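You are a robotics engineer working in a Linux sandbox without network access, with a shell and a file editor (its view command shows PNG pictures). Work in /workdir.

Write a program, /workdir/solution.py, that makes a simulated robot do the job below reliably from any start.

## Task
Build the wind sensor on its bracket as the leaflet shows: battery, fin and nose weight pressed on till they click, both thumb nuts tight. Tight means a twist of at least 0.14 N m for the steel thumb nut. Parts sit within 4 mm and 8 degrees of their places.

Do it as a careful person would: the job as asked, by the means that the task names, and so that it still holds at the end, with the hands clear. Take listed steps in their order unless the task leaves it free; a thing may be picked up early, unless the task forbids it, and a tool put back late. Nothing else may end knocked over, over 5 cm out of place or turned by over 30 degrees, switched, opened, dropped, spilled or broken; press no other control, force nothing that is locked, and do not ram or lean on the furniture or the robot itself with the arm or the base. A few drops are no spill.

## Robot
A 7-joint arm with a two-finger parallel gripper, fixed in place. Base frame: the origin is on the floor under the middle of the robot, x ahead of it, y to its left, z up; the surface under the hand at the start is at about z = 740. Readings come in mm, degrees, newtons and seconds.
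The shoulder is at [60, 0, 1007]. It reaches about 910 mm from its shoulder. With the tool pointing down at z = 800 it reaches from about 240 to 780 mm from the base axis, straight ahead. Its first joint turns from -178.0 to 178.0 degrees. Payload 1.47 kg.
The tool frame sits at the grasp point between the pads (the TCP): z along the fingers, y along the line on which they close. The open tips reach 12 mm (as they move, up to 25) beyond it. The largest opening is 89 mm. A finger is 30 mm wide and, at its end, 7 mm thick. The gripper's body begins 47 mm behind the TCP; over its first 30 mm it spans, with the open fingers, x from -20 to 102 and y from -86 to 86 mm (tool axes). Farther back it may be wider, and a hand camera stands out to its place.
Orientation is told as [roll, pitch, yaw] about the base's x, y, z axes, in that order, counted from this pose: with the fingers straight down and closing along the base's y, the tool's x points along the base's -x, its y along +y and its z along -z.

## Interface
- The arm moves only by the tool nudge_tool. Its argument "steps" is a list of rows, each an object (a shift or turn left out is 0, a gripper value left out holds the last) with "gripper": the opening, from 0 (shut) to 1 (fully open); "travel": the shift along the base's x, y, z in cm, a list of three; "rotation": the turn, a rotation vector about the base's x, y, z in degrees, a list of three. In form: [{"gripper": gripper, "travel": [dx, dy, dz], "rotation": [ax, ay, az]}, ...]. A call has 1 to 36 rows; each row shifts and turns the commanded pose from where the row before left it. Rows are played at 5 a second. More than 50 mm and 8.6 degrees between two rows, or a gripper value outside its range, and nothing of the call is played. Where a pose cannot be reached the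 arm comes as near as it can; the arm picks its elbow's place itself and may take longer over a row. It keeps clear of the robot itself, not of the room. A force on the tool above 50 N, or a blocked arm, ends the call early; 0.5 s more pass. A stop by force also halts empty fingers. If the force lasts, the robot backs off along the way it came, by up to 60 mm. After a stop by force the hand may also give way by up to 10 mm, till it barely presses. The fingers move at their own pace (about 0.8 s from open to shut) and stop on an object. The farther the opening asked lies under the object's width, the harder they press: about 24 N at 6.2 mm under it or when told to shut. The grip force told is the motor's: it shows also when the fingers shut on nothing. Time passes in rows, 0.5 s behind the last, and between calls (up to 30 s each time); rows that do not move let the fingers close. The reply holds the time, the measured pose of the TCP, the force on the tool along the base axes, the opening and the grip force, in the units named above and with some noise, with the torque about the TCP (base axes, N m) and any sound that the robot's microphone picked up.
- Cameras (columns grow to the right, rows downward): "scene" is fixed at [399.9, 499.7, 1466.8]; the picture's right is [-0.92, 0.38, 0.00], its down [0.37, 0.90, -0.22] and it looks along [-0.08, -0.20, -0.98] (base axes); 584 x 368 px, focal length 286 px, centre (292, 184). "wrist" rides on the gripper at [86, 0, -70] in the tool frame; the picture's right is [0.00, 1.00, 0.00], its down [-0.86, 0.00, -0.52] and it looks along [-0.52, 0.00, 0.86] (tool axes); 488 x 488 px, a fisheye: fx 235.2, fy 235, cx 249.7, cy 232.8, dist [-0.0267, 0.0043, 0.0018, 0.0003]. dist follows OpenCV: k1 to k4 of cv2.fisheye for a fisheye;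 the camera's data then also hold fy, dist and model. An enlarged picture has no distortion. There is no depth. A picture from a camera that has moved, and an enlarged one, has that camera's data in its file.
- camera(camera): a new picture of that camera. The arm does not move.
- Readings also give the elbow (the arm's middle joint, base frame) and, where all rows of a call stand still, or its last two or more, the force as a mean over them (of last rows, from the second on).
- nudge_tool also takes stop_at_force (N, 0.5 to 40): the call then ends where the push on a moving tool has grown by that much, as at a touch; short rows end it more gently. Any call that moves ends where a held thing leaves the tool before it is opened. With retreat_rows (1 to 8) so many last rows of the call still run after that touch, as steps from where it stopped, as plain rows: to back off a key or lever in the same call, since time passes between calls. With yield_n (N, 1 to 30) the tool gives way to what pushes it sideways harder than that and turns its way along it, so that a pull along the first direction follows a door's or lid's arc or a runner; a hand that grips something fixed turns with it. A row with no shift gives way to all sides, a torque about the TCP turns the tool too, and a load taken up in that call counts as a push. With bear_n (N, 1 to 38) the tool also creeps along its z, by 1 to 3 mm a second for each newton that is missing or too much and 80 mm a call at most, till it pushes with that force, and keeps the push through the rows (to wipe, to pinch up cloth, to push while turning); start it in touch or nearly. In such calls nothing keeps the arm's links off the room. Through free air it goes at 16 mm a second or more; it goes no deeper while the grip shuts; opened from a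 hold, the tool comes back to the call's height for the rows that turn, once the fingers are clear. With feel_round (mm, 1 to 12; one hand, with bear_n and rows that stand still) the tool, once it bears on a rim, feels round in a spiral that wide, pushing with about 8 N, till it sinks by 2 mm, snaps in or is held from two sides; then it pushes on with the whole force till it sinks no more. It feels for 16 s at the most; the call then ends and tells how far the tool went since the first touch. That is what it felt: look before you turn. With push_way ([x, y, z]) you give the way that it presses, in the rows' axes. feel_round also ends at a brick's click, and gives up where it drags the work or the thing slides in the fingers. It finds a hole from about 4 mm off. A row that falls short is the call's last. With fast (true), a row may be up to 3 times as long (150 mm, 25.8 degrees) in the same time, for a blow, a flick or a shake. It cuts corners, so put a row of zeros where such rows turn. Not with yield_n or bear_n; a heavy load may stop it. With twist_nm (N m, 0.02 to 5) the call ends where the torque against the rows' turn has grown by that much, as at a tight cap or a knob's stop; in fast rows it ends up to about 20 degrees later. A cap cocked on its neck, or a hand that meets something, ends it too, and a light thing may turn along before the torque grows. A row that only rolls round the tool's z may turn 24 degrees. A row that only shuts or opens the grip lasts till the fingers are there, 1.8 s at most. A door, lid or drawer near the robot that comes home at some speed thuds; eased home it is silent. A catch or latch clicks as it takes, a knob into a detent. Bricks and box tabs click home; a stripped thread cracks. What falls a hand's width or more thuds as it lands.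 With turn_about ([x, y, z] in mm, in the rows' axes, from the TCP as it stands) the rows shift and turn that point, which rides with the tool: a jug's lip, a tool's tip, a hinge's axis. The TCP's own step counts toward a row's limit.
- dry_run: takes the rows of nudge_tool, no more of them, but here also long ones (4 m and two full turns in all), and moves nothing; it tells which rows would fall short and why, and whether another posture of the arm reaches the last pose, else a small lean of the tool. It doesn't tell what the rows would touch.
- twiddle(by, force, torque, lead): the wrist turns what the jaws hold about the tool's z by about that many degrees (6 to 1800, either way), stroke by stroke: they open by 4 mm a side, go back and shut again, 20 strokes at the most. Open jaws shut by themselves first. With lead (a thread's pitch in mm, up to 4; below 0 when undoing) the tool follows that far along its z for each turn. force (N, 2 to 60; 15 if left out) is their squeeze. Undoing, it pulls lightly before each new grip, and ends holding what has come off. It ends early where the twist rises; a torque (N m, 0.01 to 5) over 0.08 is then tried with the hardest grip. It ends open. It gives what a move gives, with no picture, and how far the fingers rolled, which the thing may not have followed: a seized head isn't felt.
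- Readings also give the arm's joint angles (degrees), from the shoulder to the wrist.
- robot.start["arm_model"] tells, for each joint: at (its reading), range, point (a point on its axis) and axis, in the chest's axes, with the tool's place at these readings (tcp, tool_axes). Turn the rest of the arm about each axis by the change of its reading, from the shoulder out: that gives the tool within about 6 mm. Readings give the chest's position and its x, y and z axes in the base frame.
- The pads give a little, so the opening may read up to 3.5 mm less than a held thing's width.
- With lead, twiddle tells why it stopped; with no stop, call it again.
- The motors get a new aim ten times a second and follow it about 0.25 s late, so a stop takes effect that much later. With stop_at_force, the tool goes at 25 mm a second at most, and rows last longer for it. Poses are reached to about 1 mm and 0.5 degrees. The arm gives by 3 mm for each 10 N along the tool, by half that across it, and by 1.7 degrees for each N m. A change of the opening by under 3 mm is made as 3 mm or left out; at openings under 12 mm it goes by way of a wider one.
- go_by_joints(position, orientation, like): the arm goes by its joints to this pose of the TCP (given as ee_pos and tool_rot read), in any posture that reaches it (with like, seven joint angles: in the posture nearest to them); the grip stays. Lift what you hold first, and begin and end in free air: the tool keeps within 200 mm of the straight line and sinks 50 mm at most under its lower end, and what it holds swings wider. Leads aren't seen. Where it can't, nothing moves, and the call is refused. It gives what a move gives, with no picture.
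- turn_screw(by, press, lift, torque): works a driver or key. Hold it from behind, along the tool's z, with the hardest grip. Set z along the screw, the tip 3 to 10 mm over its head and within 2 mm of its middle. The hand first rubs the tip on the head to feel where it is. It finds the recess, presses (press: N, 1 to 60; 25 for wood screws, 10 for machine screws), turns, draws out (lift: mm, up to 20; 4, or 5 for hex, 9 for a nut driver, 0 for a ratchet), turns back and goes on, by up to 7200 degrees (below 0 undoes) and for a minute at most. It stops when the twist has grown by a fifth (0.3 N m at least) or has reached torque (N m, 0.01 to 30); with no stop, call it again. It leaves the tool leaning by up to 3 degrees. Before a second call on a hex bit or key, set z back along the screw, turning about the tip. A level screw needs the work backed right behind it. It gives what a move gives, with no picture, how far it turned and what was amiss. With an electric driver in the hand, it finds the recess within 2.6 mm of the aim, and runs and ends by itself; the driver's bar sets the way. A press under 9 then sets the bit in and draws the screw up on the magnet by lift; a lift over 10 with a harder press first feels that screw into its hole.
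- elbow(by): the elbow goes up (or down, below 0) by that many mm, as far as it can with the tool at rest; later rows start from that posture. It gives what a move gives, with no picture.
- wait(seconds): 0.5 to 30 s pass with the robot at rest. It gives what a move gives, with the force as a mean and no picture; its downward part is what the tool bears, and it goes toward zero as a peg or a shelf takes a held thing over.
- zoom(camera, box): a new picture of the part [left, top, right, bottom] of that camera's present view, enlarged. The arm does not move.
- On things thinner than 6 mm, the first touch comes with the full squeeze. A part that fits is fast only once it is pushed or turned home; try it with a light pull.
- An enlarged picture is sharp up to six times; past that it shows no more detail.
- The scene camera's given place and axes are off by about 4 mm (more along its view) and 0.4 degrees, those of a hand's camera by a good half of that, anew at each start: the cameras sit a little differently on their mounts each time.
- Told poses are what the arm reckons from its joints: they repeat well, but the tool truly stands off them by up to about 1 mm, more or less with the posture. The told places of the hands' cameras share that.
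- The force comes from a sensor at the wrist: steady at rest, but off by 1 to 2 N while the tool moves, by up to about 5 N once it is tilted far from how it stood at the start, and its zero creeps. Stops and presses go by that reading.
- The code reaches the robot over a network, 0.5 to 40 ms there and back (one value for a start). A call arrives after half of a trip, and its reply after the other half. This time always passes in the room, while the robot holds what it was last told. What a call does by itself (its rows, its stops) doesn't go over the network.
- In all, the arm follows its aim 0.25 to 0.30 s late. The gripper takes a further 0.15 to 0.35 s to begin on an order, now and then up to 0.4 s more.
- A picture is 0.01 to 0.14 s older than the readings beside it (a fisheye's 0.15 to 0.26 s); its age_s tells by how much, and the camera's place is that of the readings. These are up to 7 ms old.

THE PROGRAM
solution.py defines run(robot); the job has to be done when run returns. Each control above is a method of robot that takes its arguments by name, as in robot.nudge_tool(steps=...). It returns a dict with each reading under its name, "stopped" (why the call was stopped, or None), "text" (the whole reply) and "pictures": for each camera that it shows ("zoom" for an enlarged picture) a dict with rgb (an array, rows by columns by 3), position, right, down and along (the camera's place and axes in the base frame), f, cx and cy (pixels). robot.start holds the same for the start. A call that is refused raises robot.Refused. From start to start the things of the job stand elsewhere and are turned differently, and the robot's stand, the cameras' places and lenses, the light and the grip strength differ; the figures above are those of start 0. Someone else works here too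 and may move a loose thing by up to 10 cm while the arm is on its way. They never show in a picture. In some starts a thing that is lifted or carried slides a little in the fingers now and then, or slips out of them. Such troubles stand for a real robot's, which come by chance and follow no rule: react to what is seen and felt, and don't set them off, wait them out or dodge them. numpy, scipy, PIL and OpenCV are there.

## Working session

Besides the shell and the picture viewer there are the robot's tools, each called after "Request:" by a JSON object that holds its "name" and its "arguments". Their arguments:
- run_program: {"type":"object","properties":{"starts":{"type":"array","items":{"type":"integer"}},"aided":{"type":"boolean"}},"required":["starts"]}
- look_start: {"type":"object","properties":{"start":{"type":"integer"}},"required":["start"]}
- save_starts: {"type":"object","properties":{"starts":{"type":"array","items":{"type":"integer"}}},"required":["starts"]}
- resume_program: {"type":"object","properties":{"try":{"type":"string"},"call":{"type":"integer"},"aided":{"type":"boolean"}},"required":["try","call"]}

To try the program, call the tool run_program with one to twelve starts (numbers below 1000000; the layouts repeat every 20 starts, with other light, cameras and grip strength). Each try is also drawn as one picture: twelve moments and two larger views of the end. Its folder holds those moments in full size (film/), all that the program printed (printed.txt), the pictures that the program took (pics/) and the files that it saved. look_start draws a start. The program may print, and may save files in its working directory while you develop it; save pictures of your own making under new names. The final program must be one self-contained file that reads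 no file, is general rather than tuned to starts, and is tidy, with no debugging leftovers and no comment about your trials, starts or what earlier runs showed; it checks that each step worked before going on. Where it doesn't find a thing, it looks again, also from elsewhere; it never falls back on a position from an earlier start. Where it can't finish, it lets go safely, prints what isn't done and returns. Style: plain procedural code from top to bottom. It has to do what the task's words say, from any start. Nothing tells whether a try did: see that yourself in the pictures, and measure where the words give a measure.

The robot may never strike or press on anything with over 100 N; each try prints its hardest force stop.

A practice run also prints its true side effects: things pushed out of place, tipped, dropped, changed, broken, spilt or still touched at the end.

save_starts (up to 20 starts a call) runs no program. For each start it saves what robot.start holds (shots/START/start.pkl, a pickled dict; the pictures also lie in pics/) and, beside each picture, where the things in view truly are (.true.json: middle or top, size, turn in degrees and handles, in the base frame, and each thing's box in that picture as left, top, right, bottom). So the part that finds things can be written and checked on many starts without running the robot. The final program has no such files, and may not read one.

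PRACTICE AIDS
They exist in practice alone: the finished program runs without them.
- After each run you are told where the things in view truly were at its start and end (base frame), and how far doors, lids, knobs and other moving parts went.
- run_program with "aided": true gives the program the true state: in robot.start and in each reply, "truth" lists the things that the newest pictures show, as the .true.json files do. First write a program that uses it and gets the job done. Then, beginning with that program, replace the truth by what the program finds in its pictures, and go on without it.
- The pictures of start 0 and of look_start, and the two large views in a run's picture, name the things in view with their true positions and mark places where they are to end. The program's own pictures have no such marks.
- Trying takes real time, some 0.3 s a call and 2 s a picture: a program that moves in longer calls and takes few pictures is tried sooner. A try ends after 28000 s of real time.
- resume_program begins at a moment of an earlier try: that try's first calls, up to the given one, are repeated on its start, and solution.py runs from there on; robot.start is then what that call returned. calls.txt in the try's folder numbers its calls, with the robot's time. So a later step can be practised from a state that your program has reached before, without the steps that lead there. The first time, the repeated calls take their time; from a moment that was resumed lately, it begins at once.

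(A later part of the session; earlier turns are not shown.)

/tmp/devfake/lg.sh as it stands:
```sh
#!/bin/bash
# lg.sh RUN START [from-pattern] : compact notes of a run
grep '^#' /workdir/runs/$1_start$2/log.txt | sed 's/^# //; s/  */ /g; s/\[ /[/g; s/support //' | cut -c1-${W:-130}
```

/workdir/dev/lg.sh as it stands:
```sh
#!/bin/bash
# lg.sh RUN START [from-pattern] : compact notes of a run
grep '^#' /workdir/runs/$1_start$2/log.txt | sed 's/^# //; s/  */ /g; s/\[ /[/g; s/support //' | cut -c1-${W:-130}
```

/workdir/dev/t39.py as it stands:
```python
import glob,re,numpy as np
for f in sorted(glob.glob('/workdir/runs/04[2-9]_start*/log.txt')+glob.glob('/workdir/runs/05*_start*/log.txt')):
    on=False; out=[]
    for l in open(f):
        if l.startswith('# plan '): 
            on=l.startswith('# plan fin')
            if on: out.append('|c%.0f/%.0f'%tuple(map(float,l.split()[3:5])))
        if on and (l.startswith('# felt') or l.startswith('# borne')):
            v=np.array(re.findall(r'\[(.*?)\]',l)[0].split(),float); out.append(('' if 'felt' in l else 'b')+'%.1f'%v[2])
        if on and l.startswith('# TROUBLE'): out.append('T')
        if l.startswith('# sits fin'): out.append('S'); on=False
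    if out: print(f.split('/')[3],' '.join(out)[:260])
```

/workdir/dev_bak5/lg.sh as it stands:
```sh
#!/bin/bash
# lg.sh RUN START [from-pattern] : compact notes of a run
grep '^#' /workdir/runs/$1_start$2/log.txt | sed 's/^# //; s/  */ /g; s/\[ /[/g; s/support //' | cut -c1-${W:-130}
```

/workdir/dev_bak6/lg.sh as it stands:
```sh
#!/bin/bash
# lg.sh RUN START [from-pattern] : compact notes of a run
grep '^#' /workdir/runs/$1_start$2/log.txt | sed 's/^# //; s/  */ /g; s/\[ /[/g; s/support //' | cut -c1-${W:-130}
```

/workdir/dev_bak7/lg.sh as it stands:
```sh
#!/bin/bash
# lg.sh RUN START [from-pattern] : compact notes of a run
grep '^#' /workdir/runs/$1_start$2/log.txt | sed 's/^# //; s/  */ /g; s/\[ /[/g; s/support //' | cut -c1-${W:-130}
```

Request:
{"name": "run_program", "arguments": {"starts": [172,173,174,175,176,177,178,179,185,189,190,193], "aided": true}}

```text
start 172: the program ran to its end; ended at 1037 s after 573 calls; force stops 0; side effects: none; picture: runs/048_start172/film.png
truly, at the start (base frame, mm): bearing middle [537.0, 18.0, 751.0], turned -19.0 degrees; bearing middle [769.0, -137.0, 751.0], turned -159.0 degrees; rotor hub middle [687.0, -187.0, 754.0], turned 28.0 degrees; wind cup middle [688.0, 216.0, 748.0], turned -155.0 degrees; wind cup middle [578.0, 189.0, 748.0], turned -47.0 degrees; wind cup middle [659.0, -57.0, 748.0], turned -15.0 degrees; vane arm middle [700.0, -446.0, 754.0], turned 18.0 degrees; tail fin middle [567.0, -596.0, 787.0], turned -53.0 degrees; nose weight middle [506.0, -345.0, 751.0], turned -26.0 degrees; sensor battery middle [721.0, -264.0, 756.0], turned 51.0 degrees; steel thumb nut middle [554.0, -260.0, 748.0], turned 141.0 degrees; steel thumb nut middle [581.0, -135.0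, 748.0], turned -153.0 degrees
truly, at the end (base frame, mm): bearing middle [621.0, -350.0, 831.0], turned -159.0 degrees; rotor hub middle [620.0, -110.0, 822.0], turned 30.0 degrees; wind cup middle [641.0, -62.0, 826.0], turned 60.0 degrees; wind cup middle [568.0, -115.0, 826.0], turned 180.0 degrees; wind cup middle [651.0, -152.0, 826.0], turned -60.0 degrees; vane arm middle [619.0, -382.0, 856.0], turned -92.0 degrees; tail fin middle [617.0, -465.0, 888.0], turned -92.0 degrees; nose weight middle [622.0, -297.0, 865.0], turned -24.0 degrees; sensor battery middle [620.0, -230.0, 798.0], turned 90.0 degrees; steel thumb nut middle [620.0, -350.0, 879.0], turned 51.0 degrees; steel thumb nut middle [620.0, -110.0, 845.0], turned 88.0 degrees
fit_part: the hub is no longer where it was
The wind sensor is built.

start 173: the program ran to its end; ended at 5059 s after 2662 calls; force stops 0; side effects: none; picture: runs/048_start173/film.png
truly, at the start (base frame, mm): bearing middle [602.0, 0.0, 751.0], turned 96.0 degrees; bearing middle [648.0, 368.0, 751.0], turned 15.0 degrees; rotor hub middle [363.0, 248.0, 754.0], turned 48.0 degrees; wind cup middle [556.0, 170.0, 748.0], turned -44.0 degrees; wind cup middle [351.0, 338.0, 748.0], turned 125.0 degrees; wind cup middle [694.0, 320.0, 748.0], turned -22.0 degrees; vane arm middle [797.0, -103.0, 754.0], turned 1.0 degrees; tail fin middle [916.0, 200.0, 787.0], turned -22.0 degrees; nose weight middle [772.0, 97.0, 751.0], turned -75.0 degrees; sensor battery middle [617.0, 451.0, 756.0], turned -87.0 degrees; steel thumb nut middle [249.0, 410.0, 748.0], turned 142.0 degrees; steel thumb nut middle [609.0, 340.0, 748.0], turned -135.0 degrees; cup stand middle [395.0, 465.0, 752.0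], turned -45.0 degrees
truly, at the end (base frame, mm): bearing middle [551.0, 325.0, 797.0], turned 171.0 degrees; bearing middle [997.0, 80.0, 751.0], turned -13.0 degrees; rotor hub middle [363.0, 248.0, 754.0], turned 48.0 degrees; wind cup middle [556.0, 170.0, 748.0], turned -44.0 degrees; wind cup middle [351.0, 338.0, 748.0], turned 125.0 degrees; wind cup middle [694.0, 320.0, 748.0], turned -22.0 degrees; vane arm middle [797.0, -103.0, 754.0], turned 1.0 degrees; tail fin middle [916.0, 200.0, 787.0], turned -22.0 degrees; nose weight middle [772.0, 97.0, 751.0], turned -75.0 degrees; sensor battery middle [636.0, 240.0, 798.0], turned -45.0 degrees; steel thumb nut middle [249.0, 410.0, 748.0], turned 142.0 degrees; steel thumb nut middle [180.0, 501.0, 748.0], turned -136.0 degrees; cup stand middle [395.0, 465.0, 752.0], turned -45.0 degrees
fit_part: stopped on the way (stopped in row 3: the held thing left the tool; the commanded pose is now the measured one)
fit_part: stopped on the way (the held thing left the tool; the commanded pose is now the measured one)
fit_part: there is no way to take the bearing 2
fit_part: not to be seen: bearing 2
fit_part: not to be seen: bearing 2
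fit_part: not to be seen: bearing 2
fit_part: not to be seen: bearing 2
fit_part: not to be seen: bearing 2
fit_part: the bearing 2 is no longer where it was
fit_part: not to be seen: bearing 2
fit_part: not to be seen: bearing 2
fit_part: not to be seen: bearing 2
fit_part: there is no way to take the bearing 2
Given up: there is no way to take the bearing 2. Not done: bearing, hub, cup, cup, cup, vane, nut, nut, nose, fin.

start 174: the program ran to its end; ended at 1061 s after 585 calls; force stops 0; side effects: none; picture: runs/048_start174/film.png
truly, at the start (base frame, mm): bearing middle [272.0, 396.0, 751.0], turned 97.0 degrees; bearing middle [281.0, 474.0, 751.0], turned -172.0 degrees; rotor hub middle [623.0, 529.0, 754.0], turned 64.0 degrees; wind cup middle [384.0, 428.0, 748.0], turned 178.0 degrees; wind cup middle [326.0, 806.0, 748.0], turned 105.0 degrees; wind cup middle [516.0, 512.0, 748.0], turned -162.0 degrees; vane arm middle [488.0, 227.0, 754.0], turned -47.0 degrees; tail fin middle [883.0, 310.0, 787.0], turned -51.0 degrees; nose weight middle [681.0, 411.0, 751.0], turned 103.0 degrees; sensor battery middle [621.0, 90.0, 756.0], turned -63.0 degrees; steel thumb nut middle [641.0, 171.0, 748.0], turned 0.0 degrees; steel thumb nut middle [267.0, 538.0, 748.0], turned 144.0 degrees
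truly, at the end (base frame, mm): bearing middle [650.0, 297.0, 831.0], turned 112.0 degrees; rotor hub middle [481.0, 467.0, 822.0], turned 76.0 degrees; wind cup middle [449.0, 426.0, 827.0], turned -134.0 degrees; wind cup middle [533.0, 460.0, 827.0], turned -14.0 degrees; wind cup middle [462.0, 516.0, 826.0], turned 106.0 degrees; vane arm middle [673.0, 274.0, 856.0], turned -45.0 degrees; tail fin middle [732.0, 215.0, 888.0], turned -44.0 degrees; nose weight middle [613.0, 334.0, 865.0], turned 60.0 degrees; sensor battery middle [566.0, 382.0, 798.0], turned -45.0 degrees; steel thumb nut middle [481.0, 467.0, 845.0], turned 51.0 degrees; steel thumb nut middle [651.0, 297.0, 879.0], turned 132.0 degrees
The wind sensor is built.

start 175: the program ran to its end; ended at 1280 s after 712 calls; force stops 0; side effects: none; picture: runs/048_start175/film.png
truly, at the start (base frame, mm): bearing middle [405.0, 319.0, 751.0], turned 65.0 degrees; bearing middle [662.0, 331.0, 751.0], turned 165.0 degrees; rotor hub middle [455.0, 189.0, 754.0], turned 53.0 degrees; wind cup middle [299.0, 473.0, 748.0], turned -24.0 degrees; wind cup middle [489.0, 519.0, 748.0], turned 39.0 degrees; wind cup middle [459.0, 568.0, 750.0], turned 39.0 degrees; vane arm middle [655.0, 100.0, 754.0], turned -149.0 degrees; tail fin middle [873.0, 87.0, 787.0], turned -31.0 degrees; nose weight middle [707.0, 228.0, 751.0], turned 63.0 degrees; sensor battery middle [649.0, -56.0, 756.0], turned -75.0 degrees; steel thumb nut middle [538.0, 166.0, 748.0], turned -51.0 degrees; steel thumb nut middle [699.0, 11.0, 748.0], turned -8.0 degrees; cup stand middle [385.0, 579.0, 752.0], turned -68.0 degrees
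truly, at the end (base frame, mm): bearing middle [686.0, 191.0, 831.0], turned 149.0 degrees; rotor hub middle [516.0, 361.0, 822.0], turned -47.0 degrees; wind cup middle [568.0, 351.0, 827.0], turned -17.0 degrees; wind cup middle [500.0, 410.0, 827.0], turned 103.0 degrees; wind cup middle [483.0, 322.0, 827.0], turned -137.0 degrees; vane arm middle [708.0, 167.0, 856.0], turned -47.0 degrees; tail fin middle [765.0, 107.0, 888.0], turned -48.0 degrees; nose weight middle [650.0, 229.0, 865.0], turned 86.0 degrees; sensor battery middle [601.0, 276.0, 798.0], turned 135.0 degrees; steel thumb nut middle [686.0, 191.0, 879.0], turned -36.0 degrees; steel thumb nut middle [516.0, 361.0, 845.0], turned 97.0 degrees
fit_part: the nose is no longer where it was
fit_part: stopped on the way (the held thing left the tool; the commanded pose is now the measured one)
fit_part: the battery doesn't lie as it seemed to
fit_part: stopped on the way (stopped in row 3: the held thing left the tool; the commanded pose is now the measured one)
The wind sensor is built.

start 176: the program ran to its end; ended at 1073 s after 591 calls; force stops 0; side effects: none; picture: runs/048_start176/film.png
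truly, at the start (base frame, mm): bearing middle [157.0, 352.0, 751.0], turned 57.0 degrees; bearing middle [41.0, 474.0, 751.0], turned -90.0 degrees; rotor hub middle [462.0, 182.0, 754.0], turned -161.0 degrees; wind cup middle [330.0, 492.0, 748.0], turned 85.0 degrees; wind cup middle [207.0, 455.0, 748.0], turned -103.0 degrees; wind cup middle [415.0, 595.0, 748.0], turned 16.0 degrees; vane arm middle [595.0, 25.0, 754.0], turned -43.0 degrees; tail fin middle [616.0, 179.0, 787.0], turned -71.0 degrees; nose weight middle [574.0, 370.0, 751.0], turned -104.0 degrees; sensor battery middle [449.0, 447.0, 756.0], turned 51.0 degrees; steel thumb nut middle [404.0, 321.0, 748.0], turned -85.0 degrees; steel thumb nut middle [266.0, 401.0, 748.0], turned -142.0 degrees; cup stand middle [218.0, 571.0, 752.0], turned -45.0 degrees
truly, at the end (base frame, mm): bearing middle [545.0, 262.0, 831.0], turned 41.0 degrees; rotor hub middle [375.0, 431.0, 822.0], turned -167.0 degrees; wind cup middle [341.0, 391.0, 826.0], turned -137.0 degrees; wind cup middle [357.0, 480.0, 827.0], turned 104.0 degrees; wind cup middle [426.0, 421.0, 827.0], turned -16.0 degrees; vane arm middle [568.0, 239.0, 856.0], turned -45.0 degrees; tail fin middle [626.0, 180.0, 888.0], turned -46.0 degrees; nose weight middle [507.0, 299.0, 865.0], turned -116.0 degrees; sensor battery middle [460.0, 346.0, 798.0], turned 135.0 degrees; steel thumb nut middle [544.0, 262.0, 879.0], turned -75.0 degrees; steel thumb nut middle [375.0, 431.0, 845.0], turned 173.0 degrees; fin stand middle [615.0, 184.0, 748.0], turned -71.0 degrees
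fit_part: the nut 2 is no longer where it was
The wind sensor is built.

start 177: the program ran to its end; ended at 1270 s after 713 calls; force stops 0; side effects: none; picture: runs/048_start177/film.png
truly, at the start (base frame, mm): bearing middle [488.0, 41.0, 751.0], turned -106.0 degrees; bearing middle [612.0, 94.0, 751.0], turned 23.0 degrees; rotor hub middle [573.0, 454.0, 754.0], turned 166.0 degrees; wind cup middle [370.0, 282.0, 748.0], turned -38.0 degrees; wind cup middle [306.0, 544.0, 748.0], turned -145.0 degrees; wind cup middle [486.0, 232.0, 748.0], turned -79.0 degrees; vane arm middle [721.0, -29.0, 754.0], turned -19.0 degrees; tail fin middle [928.0, -55.0, 787.0], turned -44.0 degrees; nose weight middle [809.0, 87.0, 751.0], turned -125.0 degrees; sensor battery middle [710.0, 264.0, 756.0], turned -73.0 degrees; steel thumb nut middle [715.0, 161.0, 748.0], turned -69.0 degrees; steel thumb nut middle [606.0, 352.0, 748.0], turned -65.0 degrees
truly, at the end (base frame, mm): bearing middle [722.0, 85.0, 831.0], turned 98.0 degrees; rotor hub middle [551.0, 254.0, 822.0], turned -164.0 degrees; wind cup middle [603.0, 247.0, 826.0], turned -14.0 degrees; wind cup middle [532.0, 303.0, 826.0], turned 106.0 degrees; wind cup middle [519.0, 213.0, 826.0], turned -134.0 degrees; vane arm middle [745.0, 62.0, 856.0], turned -45.0 degrees; tail fin middle [803.0, 3.0, 888.0], turned -46.0 degrees; nose weight middle [685.0, 122.0, 865.0], turned -114.0 degrees; sensor battery middle [636.0, 170.0, 798.0], turned 135.0 degrees; steel thumb nut middle [721.0, 85.0, 879.0], turned -20.0 degrees; steel thumb nut middle [552.0, 255.0, 845.0], turned 78.0 degrees
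fit_part: stopped on the way (the held thing left the tool; the commanded pose is now the measured one)
The wind sensor is built.

start 178: the program ran to its end; ended at 1050 s after 567 calls; force stops 0; side effects: none; picture: runs/048_start178/film.png
truly, at the start (base frame, mm): bearing middle [500.0, -209.0, 751.0], turned -155.0 degrees; rotor hub middle [686.0, -8.0, 754.0], turned 164.0 degrees; wind cup middle [408.0, -172.0, 748.0], turned 44.0 degrees; wind cup middle [430.0, 233.0, 750.0], turned 76.0 degrees; wind cup middle [492.0, -107.0, 748.0], turned 127.0 degrees; vane arm middle [598.0, -395.0, 754.0], turned -7.0 degrees; tail fin middle [678.0, -558.0, 787.0], turned -96.0 degrees; nose weight middle [526.0, -338.0, 751.0], turned 18.0 degrees; sensor battery middle [527.0, -522.0, 756.0], turned 136.0 degrees; steel thumb nut middle [462.0, -385.0, 748.0], turned 107.0 degrees; steel thumb nut middle [385.0, -91.0, 748.0], turned -115.0 degrees
truly, at the end (base frame, mm): bearing middle [570.0, -350.0, 831.0], turned 119.0 degrees; rotor hub middle [570.0, -110.0, 822.0], turned 148.0 degrees; wind cup middle [599.0, -153.0, 827.0], turned -62.0 degrees; wind cup middle [518.0, -114.0, 827.0], turned 179.0 degrees; wind cup middle [594.0, -63.0, 826.0], turned 58.0 degrees; vane arm middle [570.0, -383.0, 856.0], turned -89.0 degrees; tail fin middle [571.0, -466.0, 888.0], turned -90.0 degrees; nose weight middle [569.0, -298.0, 865.0], turned 109.0 degrees; sensor battery middle [570.0, -230.0, 798.0], turned -90.0 degrees; steel thumb nut middle [570.0, -350.0, 879.0], turned 137.0 degrees; steel thumb nut middle [570.0, -110.0, 845.0], turned -55.0 degrees
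The wind sensor is built.

start 179: the program ran to its end; ended at 1073 s after 586 calls; force stops 0; side effects: none; picture: runs/048_start179/film.png
truly, at the start (base frame, mm): bearing middle [495.0, -339.0, 751.0], turned 86.0 degrees; bearing middle [350.0, -371.0, 751.0], turned -48.0 degrees; rotor hub middle [411.0, -56.0, 754.0], turned -108.0 degrees; wind cup middle [543.0, -92.0, 748.0], turned -53.0 degrees; wind cup middle [664.0, -254.0, 748.0], turned -109.0 degrees; wind cup middle [375.0, 29.0, 748.0], turned 103.0 degrees; vane arm middle [361.0, -612.0, 754.0], turned 90.0 degrees; tail fin middle [475.0, -544.0, 787.0], turned -121.0 degrees; nose weight middle [563.0, -407.0, 751.0], turned -23.0 degrees; sensor battery middle [323.0, -478.0, 756.0], turned -88.0 degrees; steel thumb nut middle [328.0, 75.0, 748.0], turned -133.0 degrees; steel thumb nut middle [393.0, -288.0, 748.0], turned -5.0 degrees; cup stand middle [508.0, 50.0, 752.0], turned -90.0 degrees
truly, at the end (base frame, mm): bearing middle [520.0, -400.0, 831.0], turned 175.0 degrees; rotor hub middle [520.0, -159.0, 822.0], turned 31.0 degrees; wind cup middle [468.0, -166.0, 826.0], turned -179.0 degrees; wind cup middle [551.0, -201.0, 827.0], turned -59.0 degrees; wind cup middle [540.0, -111.0, 827.0], turned 61.0 degrees; vane arm middle [520.0, -432.0, 856.0], turned -90.0 degrees; tail fin middle [520.0, -515.0, 888.0], turned -91.0 degrees; nose weight middle [520.0, -347.0, 865.0], turned -79.0 degrees; sensor battery middle [520.0, -280.0, 798.0], turned -90.0 degrees; steel thumb nut middle [520.0, -400.0, 879.0], turned -163.0 degrees; steel thumb nut middle [520.0, -160.0, 845.0], turned 109.0 degrees; fin stand middle [478.0, -539.0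, 748.0], turned -121.0 degrees
fit_part: stopped on the way (the held thing left the tool; the commanded pose is now the measured one)
The wind sensor is built.

start 185: the program ran to its end; ended at 1032 s after 556 calls; force stops 0; side effects: none; picture: runs/048_start185/film.png
truly, at the start (base frame, mm): bearing middle [508.0, 503.0, 751.0], turned 29.0 degrees; bearing middle [578.0, 555.0, 751.0], turned -51.0 degrees; rotor hub middle [224.0, 526.0, 754.0], turned 145.0 degrees; wind cup middle [402.0, 307.0, 748.0], turned 174.0 degrees; wind cup middle [455.0, 656.0, 748.0], turned 111.0 degrees; wind cup middle [451.0, 378.0, 748.0], turned 144.0 degrees; vane arm middle [651.0, 241.0, 754.0], turned 59.0 degrees; tail fin middle [911.0, 210.0, 787.0], turned -42.0 degrees; nose weight middle [559.0, 96.0, 751.0], turned 62.0 degrees; sensor battery middle [655.0, 72.0, 756.0], turned -148.0 degrees; steel thumb nut middle [532.0, 167.0, 748.0], turned 5.0 degrees; steel thumb nut middle [578.0, 276.0, 748.0], turned 48.0 degrees; cup stand middle [359.0, 571.0, 752.0], turned -45.0 degrees
truly, at the end (base frame, mm): bearing middle [686.0, 262.0, 831.0], turned -66.0 degrees; rotor hub middle [516.0, 431.0, 822.0], turned -166.0 degrees; wind cup middle [482.0, 391.0, 826.0], turned -136.0 degrees; wind cup middle [568.0, 422.0, 826.0], turned -16.0 degrees; wind cup middle [499.0, 481.0, 826.0], turned 104.0 degrees; vane arm middle [708.0, 238.0, 856.0], turned -47.0 degrees; tail fin middle [765.0, 177.0, 888.0], turned -48.0 degrees; nose weight middle [650.0, 300.0, 865.0], turned 76.0 degrees; sensor battery middle [601.0, 346.0, 798.0], turned -45.0 degrees; steel thumb nut middle [686.0, 262.0, 879.0], turned 20.0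 degrees; steel thumb nut middle [516.0, 431.0, 845.0], turned 33.0 degrees
The wind sensor is built.

start 189: the program ran to its end; ended at 1144 s after 628 calls; force stops 0; side effects: none; picture: runs/048_start189/film.png
truly, at the start (base frame, mm): bearing middle [609.0, -12.0, 751.0], turned 75.0 degrees; bearing middle [602.0, 56.0, 751.0], turned -148.0 degrees; rotor hub middle [479.0, 233.0, 754.0], turned -127.0 degrees; wind cup middle [432.0, 393.0, 752.0], turned 123.0 degrees; wind cup middle [544.0, 387.0, 748.0], turned 92.0 degrees; wind cup middle [345.0, 312.0, 748.0], turned -112.0 degrees; vane arm middle [529.0, 163.0, 754.0], turned 44.0 degrees; tail fin middle [931.0, 132.0, 787.0], turned -10.0 degrees; nose weight middle [664.0, 113.0, 751.0], turned 172.0 degrees; sensor battery middle [636.0, 263.0, 756.0], turned -149.0 degrees; steel thumb nut middle [802.0, 113.0, 748.0], turned 162.0 degrees; steel thumb nut middle [717.0, 274.0, 748.0], turned -114.0 degrees
truly, at the end (base frame, mm): bearing middle [721.0, 85.0, 831.0], turned -64.0 degrees; rotor hub middle [551.0, 255.0, 822.0], turned 76.0 degrees; wind cup middle [519.0, 214.0, 826.0], turned -134.0 degrees; wind cup middle [532.0, 304.0, 826.0], turned 106.0 degrees; wind cup middle [603.0, 247.0, 827.0], turned -14.0 degrees; vane arm middle [744.0, 61.0, 856.0], turned -46.0 degrees; tail fin middle [801.0, 2.0, 888.0], turned -48.0 degrees; nose weight middle [685.0, 123.0, 865.0], turned -115.0 degrees; sensor battery middle [636.0, 170.0, 798.0], turned -45.0 degrees; steel thumb nut middle [721.0, 85.0, 879.0], turned -178.0 degrees; steel thumb nut middle [552.0, 255.0, 845.0], turned -128.0 degrees
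fit_part: stopped on the way (the held thing left the tool; the commanded pose is now the measured one)
The wind sensor is built.

start 190: the program ran to its end; ended at 1270 s after 674 calls; force stops 0; side effects: none; picture: runs/048_start190/film.png
truly, at the start (base frame, mm): bearing middle [566.0, 268.0, 751.0], turned 127.0 degrees; bearing middle [557.0, 408.0, 751.0], turned -116.0 degrees; rotor hub middle [236.0, 516.0, 754.0], turned -62.0 degrees; wind cup middle [309.0, 442.0, 748.0], turned 103.0 degrees; wind cup middle [670.0, 370.0, 748.0], turned -121.0 degrees; wind cup middle [571.0, 501.0, 748.0], turned 105.0 degrees; vane arm middle [742.0, -3.0, 754.0], turned 159.0 degrees; tail fin middle [931.0, 50.0, 787.0], turned -65.0 degrees; nose weight middle [750.0, 128.0, 751.0], turned -70.0 degrees; sensor battery middle [426.0, 319.0, 756.0], turned -160.0 degrees; steel thumb nut middle [531.0, 196.0, 748.0], turned 132.0 degrees; steel thumb nut middle [792.0, 165.0, 748.0], turned -101.0 degrees
truly, at the end (base frame, mm): bearing middle [757.0, 191.0, 831.0], turned 138.0 degrees; rotor hub middle [587.0, 361.0, 822.0], turned -47.0 degrees; wind cup middle [638.0, 351.0, 827.0], turned -16.0 degrees; wind cup middle [570.0, 410.0, 827.0], turned 103.0 degrees; wind cup middle [553.0, 321.0, 827.0], turned -136.0 degrees; vane arm middle [779.0, 166.0, 858.0], turned -48.0 degrees; tail fin middle [931.0, 50.0, 787.0], turned -65.0 degrees; nose weight middle [722.0, 230.0, 863.0], turned 156.0 degrees; sensor battery middle [672.0, 276.0, 798.0], turned 135.0 degrees; steel thumb nut middle [587.0, 361.0, 845.0], turned 117.0 degrees; steel thumb nut middle [757.0, 191.0, 879.0], turned -87.0 degrees
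fit_part: the nut 2 doesn't seem to sit right
fit_part: the fin doesn't lie as it seemed to
fit_part: the fin doesn't lie as it seemed to
fit_part: the fin doesn't lie as it seemed to
fit_part: the fin doesn't lie as it seemed to
fit_part: the fin doesn't lie as it seemed to
fit_part: the fin doesn't lie as it seemed to
fit_part: the fin doesn't lie as it seemed to
fit_part: the fin doesn't lie as it seemed to
fit_part: the fin doesn't lie as it seemed to
fit_part: the fin doesn't lie as it seemed to
fit_part: the fin doesn't lie as it seemed to
fit_part: the fin doesn't lie as it seemed to
Given up: the fin doesn't lie as it seemed to. Not done: fin.

start 193: the program ran to its end; ended at 1021 s after 531 calls; force stops 0; side effects: none; picture: runs/048_start193/film.png
truly, at the start (base frame, mm): bearing middle [602.0, 0.0, 751.0], turned 96.0 degrees; bearing middle [648.0, 368.0, 751.0], turned 15.0 degrees; rotor hub middle [363.0, 248.0, 754.0], turned 48.0 degrees; wind cup middle [556.0, 170.0, 748.0], turned -44.0 degrees; wind cup middle [351.0, 338.0, 748.0], turned 125.0 degrees; wind cup middle [694.0, 320.0, 748.0], turned -22.0 degrees; vane arm middle [797.0, -103.0, 754.0], turned 1.0 degrees; tail fin middle [916.0, 200.0, 787.0], turned -22.0 degrees; nose weight middle [772.0, 97.0, 751.0], turned -75.0 degrees; sensor battery middle [617.0, 451.0, 756.0], turned -87.0 degrees; steel thumb nut middle [249.0, 410.0, 748.0], turned 142.0 degrees; steel thumb nut middle [609.0, 340.0, 748.0], turned -135.0 degrees
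truly, at the end (base frame, mm): bearing middle [721.0, 156.0, 831.0], turned -30.0 degrees; rotor hub middle [551.0, 325.0, 822.0], turned 75.0 degrees; wind cup middle [518.0, 285.0, 826.0], turned -135.0 degrees; wind cup middle [532.0, 374.0, 826.0], turned 105.0 degrees; wind cup middle [603.0, 318.0, 827.0], turned -15.0 degrees; vane arm middle [743.0, 132.0, 856.0], turned -47.0 degrees; tail fin middle [800.0, 71.0, 888.0], turned -48.0 degrees; nose weight middle [685.0, 194.0, 865.0], turned 179.0 degrees; sensor battery middle [636.0, 240.0, 798.0], turned 135.0 degrees; steel thumb nut middle [552.0, 325.0, 845.0], turned 96.0 degrees; steel thumb nut middle [721.0, 156.0, 879.0], turned 180.0 degrees
The wind sensor is built.
```

```bash
cd /workdir/dev; W=170 ./lg.sh 048 190 | sed -n '/checkpoint 9/,$p' | head -70; echo; W=170 ./lg.sh 048 173 | sed -n '/checkpoint 2/,$p' | head -50; python3 t39.py | grep ^048
```

```text
checkpoint 9 402
aside nut 2 3.3279962661550675 3.2 [0. 0. 0.] [239.91 600.21 741. ] 0.0
measure nut 2 111 [-0.2 -0.19 0.12 0. 0. -0. ] 1.00 134
measure nut 2 112 [0.19 0.05 0.04 -0.33 -0.07 0.07] 0.94 131
measure nut 2 113 [0.03 0.06 0.02 0.04 -0.11 -0. ] 0.97 131
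measure nut 2 114 [0.44 0.03 0.33 0. 0. -0. ] 1.00 134
plan nut 2 5.036344588571652 4.8 0 [0. 0. 0.]
measure nut 2 115 [0.08 -0.36 0.3 0. 0. -0. ] 0.99 136
measure nut 2 116 [0.23 -0.29 -0.12 0.03 0.18 -0.01] 0.93 124
measure nut 2 117 [-0.09 0.06 -0.13 0.1 -0.04 -0. ] 0.99 125
measure bracket 118 [-0.23 1.35 0.02 0. 0. 0. ] 0.88 141
measure nut 2 119 [-0.01 -0.02 -0.03 -0.04 -0.01 -0. ] 0.97 125
felt [0.3 0.14 6.33 0.08 -0.07 0. ] [0. 0.6 0.7]
measure nut 2 120 [0.2 -0.36 -0.36 0.25 0.37 -0. ] 1.00 136
twiddle None 1060.0 168.20000000000005 [0.05, -0.04, -0.01]
twiddle the grip shut on nothing 592.0 172.70000000000005 [0.0, -0.04, -0.01]
measure nut 2 121 [0.41 -0.09 1.19 -0.08 0.39 -0. ] 0.99 136
sits nut 2 [0.28 0.32 1.19] 0.3989134144266512
TROUBLE the nut 2 doesn't seem to sit right
measure nose 122 [0.5 1.04 -0.16 0. 0. 0. ] 0.99 154
measure bracket 124 [0.1 -0.11 -0.01 0. 0. 0. ] 0.96 49
measure bracket 126 [-0.15 -0.09 0. 0. 0. 0. ] 0.88 152
review nut 2 125 [0.01 0.01 0.52 0.58 0.74 -0. ] 0.9663689
sits nut 2 [-0. 0.01 0.52] 0.9427961187184684
measure nut 2 128 [0.57 -0.04 0.47 -0.71 -0.31 -0. ] 1.00 136
measure nut 2 129 [-0.01 0.23 -0.52 0.51 -0.11 -0. ] 1.00 136
twiddle the twist at the wrist rose to the torque asked for 111.0 163.0 [0.03, -0.03, -0.01]
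measure nut 2 130 [0.06 -0.31 0.4 0.35 0.28 -0. ] 0.95 136
sits nut 2 [0.3 -0.11 0.4 ] 0.45254938853511034
checkpoint 10 499
plan nose 4.368287572720206 3.2 0 [0. 0. 0.]
measure nose 131 [-0.05 -0.01 0.09 0. 0. 0. ] 0.99 78
measure nose 132 [-0.46 0.77 -0.2 0.43 -0.11 -0.25] 0.89 56
REFUSED go_by_joints it found no way there; nothing moved {'position': [702.5, 222.6, 969.9], 'orientation': [-1.2, -13.3, -59.6], 'like': [23.8, 47.7, 0.0, 47.6, -13.3, 
REFUSED go_by_joints it found no way there; nothing moved {'position': [715.8, 193.1, 967.3], 'orientation': [4.4, -0.5, -132.3], 'like': [17.8, 47.5, 0.0, 48.0, -4.1, 82
REFUSED go_by_joints it found no way there; nothing moved {'position': [724.9, 173.9, 968.9], 'orientation': [-2.3, 2.4, -178.6], 'like': [14.1, 47.3, 0.0, 48.2, 1.8, 81.
measure nose 133 [0.09 0.22 -0.2 0.08 -0.14 -0. ] 1.00 58
measure vane 135 [0.51 0.15 0.29 0.77 -0.66 -0.31] 0.89 254
measure nose 136 [0.06 0.09 -0.06 0.01 -0.04 0.01] 0.98 57
felt [-0.4 0.36 1.58 -0.08 -0.12 0.04] [0.1 0.2 0.2]
measure vane 138 [0.83 -0.35 0.12 0.06 -3.84 -2.62] 0.86 446
measure nose 139 [0.02 -0.33 -0.43 -0.66 0.06 0. ] 0.97 53
sits nose [-0.33 -0.02 -0.43] 0.661910842748904
checkpoint 11 535
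plan fin 17.27579102438803 11.6 0 [0. 0. 0.]
measure fin 140 [-0.34 -0.72 -0.49 0. 0. 5.49] 0.90 239
TROUBLE the fin doesn't lie as it seemed to
measure fin 141 [0.74 0.51 0.26 0. 0. -4.77] 0.72 436
plan fin 17.49379234637727 11.6 0 [0. 0. 0.]
measure fin 143 [-0.57 -0.09 -0.33 0. 0. 4.76] 0.87 239
TROUBLE the fin doesn't lie as it seemed to
measure fin 144 [0.6 0.37 0.29 0. 0. -5.2 ] 0.72 434
plan fin 17.42035873038791 11.6 0 [0. 0. 0.]
measure fin 146 [-0.52 -0.59 -0.31 0. 0. 5.22] 0.89 240
TROUBLE the fin doesn't lie as it seemed to
measure fin 147 [0.36 0.36 0.18 0. 0. -5.23] 0.73 435
plan fin 17.37284385847818 11.6 0 [0. 0. 0.]
measure fin 149 [-0.58 -0.56 -0.14 0. 0. 5.41] 0.92 240
TROUBLE the fin doesn't lie as it seemed to
measure fin 150 [0.76 0.5 0.23 0. 0. -4.97] 0.73 437
plan fin 17.510642988025957 11.6 0 [0. 0. 0.]
measure fin 152 [-0.47 -0.34 -0.29 0. 0. 4.85] 0.88 240
TROUBLE the fin doesn't lie as it seemed to
measure fin 153 [0.3 0.28 0.51 0. 0. -5.66] 0.86 432
plan fin 17.256408222530762 11.6 0 [0. 0. 0.]
measure fin 155 [-0.26 -0.05 -0.53 0. 0. 4.85] 0.90 240
TROUBLE the fin doesn't lie as it seemed to
measure fin 156 [0.24 0.12 0.54 0. 0. -4.9 ] 0.85 432
plan fin 17.25453341121593 11.6 0 [0. 0. 0.]
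measure fin 158 [-0.22 -0.8 -0.37 0. 0. 5.76] 0.93 239

checkpoint 2 168
plan bearing 2 2.4053364337980883 0.0 0 [0. 0. 0.]
measure bearing 2 60 [0.18 0.01 0.26 0. 0. -0. ] 1.00 187
measure bearing 2 61 [0.3 0.17 0.31 0.12 -0.03 0.01] 0.97 172
TROUBLE stopped on the way (the held thing left the tool; the commanded pose is now the measured one)
measure nose 63 [-0.42 -0.17 -0.21 0. 0. 0. ] 0.99 153
identify bearing 66 [450.87 74.08 752. ] 0.28 0.31 0.32 0.30 0.29 0.34 0.27 0.20 0.26 0.24 0.33 0.32 0.29 0.21 0.37 0.26 0.37
identify bearing 70 [461.63 69.81 752. ] 0.34 0.40 0.23 0.20 0.23 0.19 0.33 0.22 0.36 0.22 0.33 0.27 0.20 0.31 0.43 0.23 0.35
identify bearing 74 [683.36 177.07 752. ] 0.21 0.41 0.22 0.26 0.14 0.36 0.40 0.19 0.11 0.28 0.40 0.36 0.43 0.29 0.50 0.45 0.73
identify bearing 78 [302.72 226.1 752. ] 0.35 0.32 0.32 0.31 0.32 0.32 0.31 0.41 0.37 0.25 0.30 0.22 0.33 0.26 0.43 0.25 0.35
identify bearing 81 [170.42 358.4 752. ] 0.33 0.21 0.21 0.33 0.22 0.22 0.21 0.27 0.20 0.29 0.21 0.21 0.21 0.32 0.34 0.29 0.38
identify bearing 85 [332.61 189.43 752. ] 0.28 0.29 0.28 0.26 0.29 0.28 0.22 0.30 0.28 0.26 0.25 0.27 0.29 0.32 0.33 0.31 0.35
identify bearing 89 [665.59 -143.23 752. ] 0.20 0.22 0.25 0.23 0.26 0.20 0.24 0.21 0.25 0.22 0.26 0.23 0.22 0.23 0.30 0.25 0.33
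identify bearing 93 [712.83 192.24 752. ] 0.55 0.21 0.11 0.28 0.28 0.35 0.34 0.26 0.24 0.62 0.30 0.19 0.21 0.66 0.80 0.39 0.03
identify bearing 98 [166.96 357.55 752. ] 0.22 0.22 0.21 0.22 0.29 0.21 0.22 0.24 0.24 0.32 0.22 0.24 0.24 0.21 0.42 0.27 0.34
identify bearing 101 [110.55 413.97 752. ] 0.23 0.25 0.22 0.22 0.24 0.22 0.24 0.19 0.23 0.22 0.22 0.24 0.23 0.26 0.28 0.26 0.36
identify bearing 106 [580.42 281.82 752. ] 0.11 0.13 0.11 0.11 0.77 0.12 0.31 0.33 0.15 0.34 0.60 0.27 0.28 0.75 0.93 0.36 0.42
identified 0.93 152 [584.87 283.86 769.01] [0.89 0.05 0.46]
TROUBLE there is no way to take the bearing 2
measure cup 1 109 [-0.14 -0.12 0.04 -0.11 -0.03 -0.18] 0.92 717
measure cup 2 111 [0.26 -1.27 0.03 2.07 0.05 -0.31] 0.91 708
identify bearing 114 [415.16 113.51 752. ] 0.21 0.20 0.23 0.20 0.20 0.25 0.21 0.20 0.20 0.34 0.27 0.19 0.22 0.22 0.34 0.27 0.34
identify bearing 118 [707.35 195.84 752. ] 0.11 0.17 0.30 0.10 0.34 0.30 0.34 0.36 0.38 0.16 0.09 0.13 0.38 0.19 0.38 0.26 0.22
identify bearing 122 [495.66 27.98 752. ] 0.31 0.29 0.26 0.35 0.31 0.28 0.33 0.29 0.35 0.34 0.20 0.38 0.35 0.22 0.46 0.24 0.32
identify bearing 126 [242.87 286.1 752. ] 0.24 0.27 0.26 0.21 0.25 0.21 0.24 0.27 0.28 0.24 0.23 0.25 0.22 0.17 0.31 0.20 0.35
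identify bearing 129 [145.59 383.38 752. ] 0.22 0.33 0.30 0.22 0.21 0.32 0.34 0.34 0.33 0.30 0.25 0.24 0.31 0.24 0.39 0.25 0.36
identify bearing 133 [376.77 143.66 752. ] 0.27 0.20 0.26 0.26 0.21 0.23 0.23 0.24 0.24 0.23 0.22 0.31 0.19 0.19 0.32 0.27 0.42
identify bearing 136 [407.75 114.62 752. ] 0.25 0.26 0.23 0.25 0.28 0.24 0.25 0.26 0.21 0.22 0.23 0.24 0.22 0.29 0.30 0.25 0.40
identify bearing 140 [584.7 -61.64 752. ] 0.29 0.18 0.21 0.19 0.21 0.19 0.22 0.24 0.19 0.22 0.18 0.20 0.22 0.24 0.38 0.24 0.29
identify bearing 144 [214.26 320.1 752. ] 0.26 0.22 0.27 0.24 0.23 0.23 0.20 0.23 0.24 0.22 0.27 0.22 0.28 0.17 0.36 0.24 0.38
identify bearing 149 [160.31 359.24 752. ] 0.26 0.20 0.24 0.20 0.23 0.20 0.32 0.21 0.24 0.24 0.24 0.21 0.23 0.24 0.33 0.25 0.35
identify bearing 152 [109.73 411.77 752. ] 0.24 0.24 0.25 0.24 0.17 0.24 0.21 0.23 0.24 0.26 0.26 0.32 0.25 0.24 0.35 0.28 0.33
identify bearing 156 [554.5 237.51 752. ] 0.14 0.02 0.02 0.02 0.01 0.06 0.03 0.01 0.04 0.02 0.02 0.02 0.09 0.10 0.16 0.10 0.21
identify bearing 160 [688.25 169. 752. ] 0.46 0.28 0.35 0.15 0.33 0.43 0.44 0.42 0.38 0.41 0.34 0.37 0.37 0.38 0.86 0.47 0.88
identify bearing 163 [574.02 287.11 752. ] 0.54 0.93 0.30 0.04 0.49 0.23 0.44 0.22 0.44 0.20 0.98 0.12 0.50 0.17 0.98 0.31 0.88
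identify bearing 169 [74.34 451.46 752. ] 0.30 0.38 0.21 0.28 0.23 0.26 0.27 0.18 0.22 0.22 0.19 0.25 0.23 0.21 0.40 0.27 0.33
identify bearing 174 [308.61 450.14 752. ] 0.02 0.12 0.00 0.00 0.00 0.00 0.00 0.00 0.00 0.00 0.00 0.00 0.00 0.00 0.13 0.11 0.11
identify bearing 180 [34.78 539.53 752. ] 0.26 0.22 0.23 0.26 0.45 0.31 0.21 0.28 0.27 0.24 0.19 0.28 0.23 0.23 0.48 0.33 0.44
TROUBLE not to be seen: bearing 2
measure nut 2 183 [-0.06 -0.08 0.32 0. 0. -0. ] 0.98 270
identify bearing 186 [369.29 159.15 752. ] 0.22 0.24 0.21 0.26 0.22 0.19 0.19 0.26 0.21 0.20 0.30 0.24 0.18 0.21 0.49 0.23 0.40
identify bearing 190 [594.72 -61.87 752. ] 0.23 0.22 0.25 0.24 0.23 0.22 0.24 0.24 0.23 0.22 0.27 0.33 0.24 0.23 0.39 0.24 0.35
identify bearing 193 [710.93 191.86 752. ] 0.13 0.20 0.21 0.16 0.11 0.31 0.09 0.17 0.27 0.13 0.21 0.15 0.17 0.09 0.90 0.18 0.19
identify bearing 197 [512.23 6.62 752. ] 0.27 0.27 0.26 0.24 0.22 0.31 0.23 0.25 0.27 0.30 0.24 0.26 0.24 0.25 0.47 0.27 0.31
identify bearing 201 [278.43 250.5 752. ] 0.29 0.27 0.49 0.38 0.26 0.51 0.31 0.32 0.39 0.24 0.34 0.24 0.30 0.28 0.70 0.27 0.41
identify bearing 204 [163.65 365.28 752. ] 0.21 0.26 0.21 0.20 0.30 0.24 0.22 0.23 0.28 0.24 0.33 0.30 0.25 0.39 0.41 0.29 0.46
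identify bearing 208 [404.22 116.39 752. ] 0.23 0.19 0.35 0.20 0.28 0.23 0.23 0.29 0.29 0.28 0.29 0.34 0.29 0.22 0.37 0.27 0.34
identify bearing 211 [460.37 62.18 752. ] 0.18 0.20 0.18 0.21 0.18 0.18 0.22 0.18 0.19 0.20 0.16 0.20 0.20 0.26 0.38 0.25 0.40
identify bearing 215 [606.94 -82.37 752. ] 0.22 0.20 0.24 0.24 0.17 0.19 0.18 0.20 0.15 0.20 0.18 0.19 0.19 0.20 0.24 0.24 0.30
identify bearing 219 [357.61 400.13 752. ] 0.08 0.03 0.06 0.00 0.00 0.01 0.03 0.02 0.00 0.00 0.00 0.00 0.00 0.01 0.16 0.11 0.09
048_start172 |c5/4 1.5 S
048_start174 |c19/12 1.5 S
048_start175 |c12/9 1.3 S
048_start176 |c2/0 2.0 S
048_start177 |c22/17 13.4 13.6 14.2 14.1 13.9 12.6 14.2 3.3 S
048_start178 |c16/12 1.2 S
048_start179 |c4/3 1.4 S
048_start185 |c27/20 7.7 b-0.1 S
048_start189 |c30/22 1.3 S
048_start190 |c17/12 T |c17/12 T |c17/12 T |c17/12 T |c18/12 T |c17/12 T |c17/12 T |c17/12 T |c17/12 T |c17/12 T |c17/12 T |c17/12 T
048_start193 |c30/25 1.5 S
```

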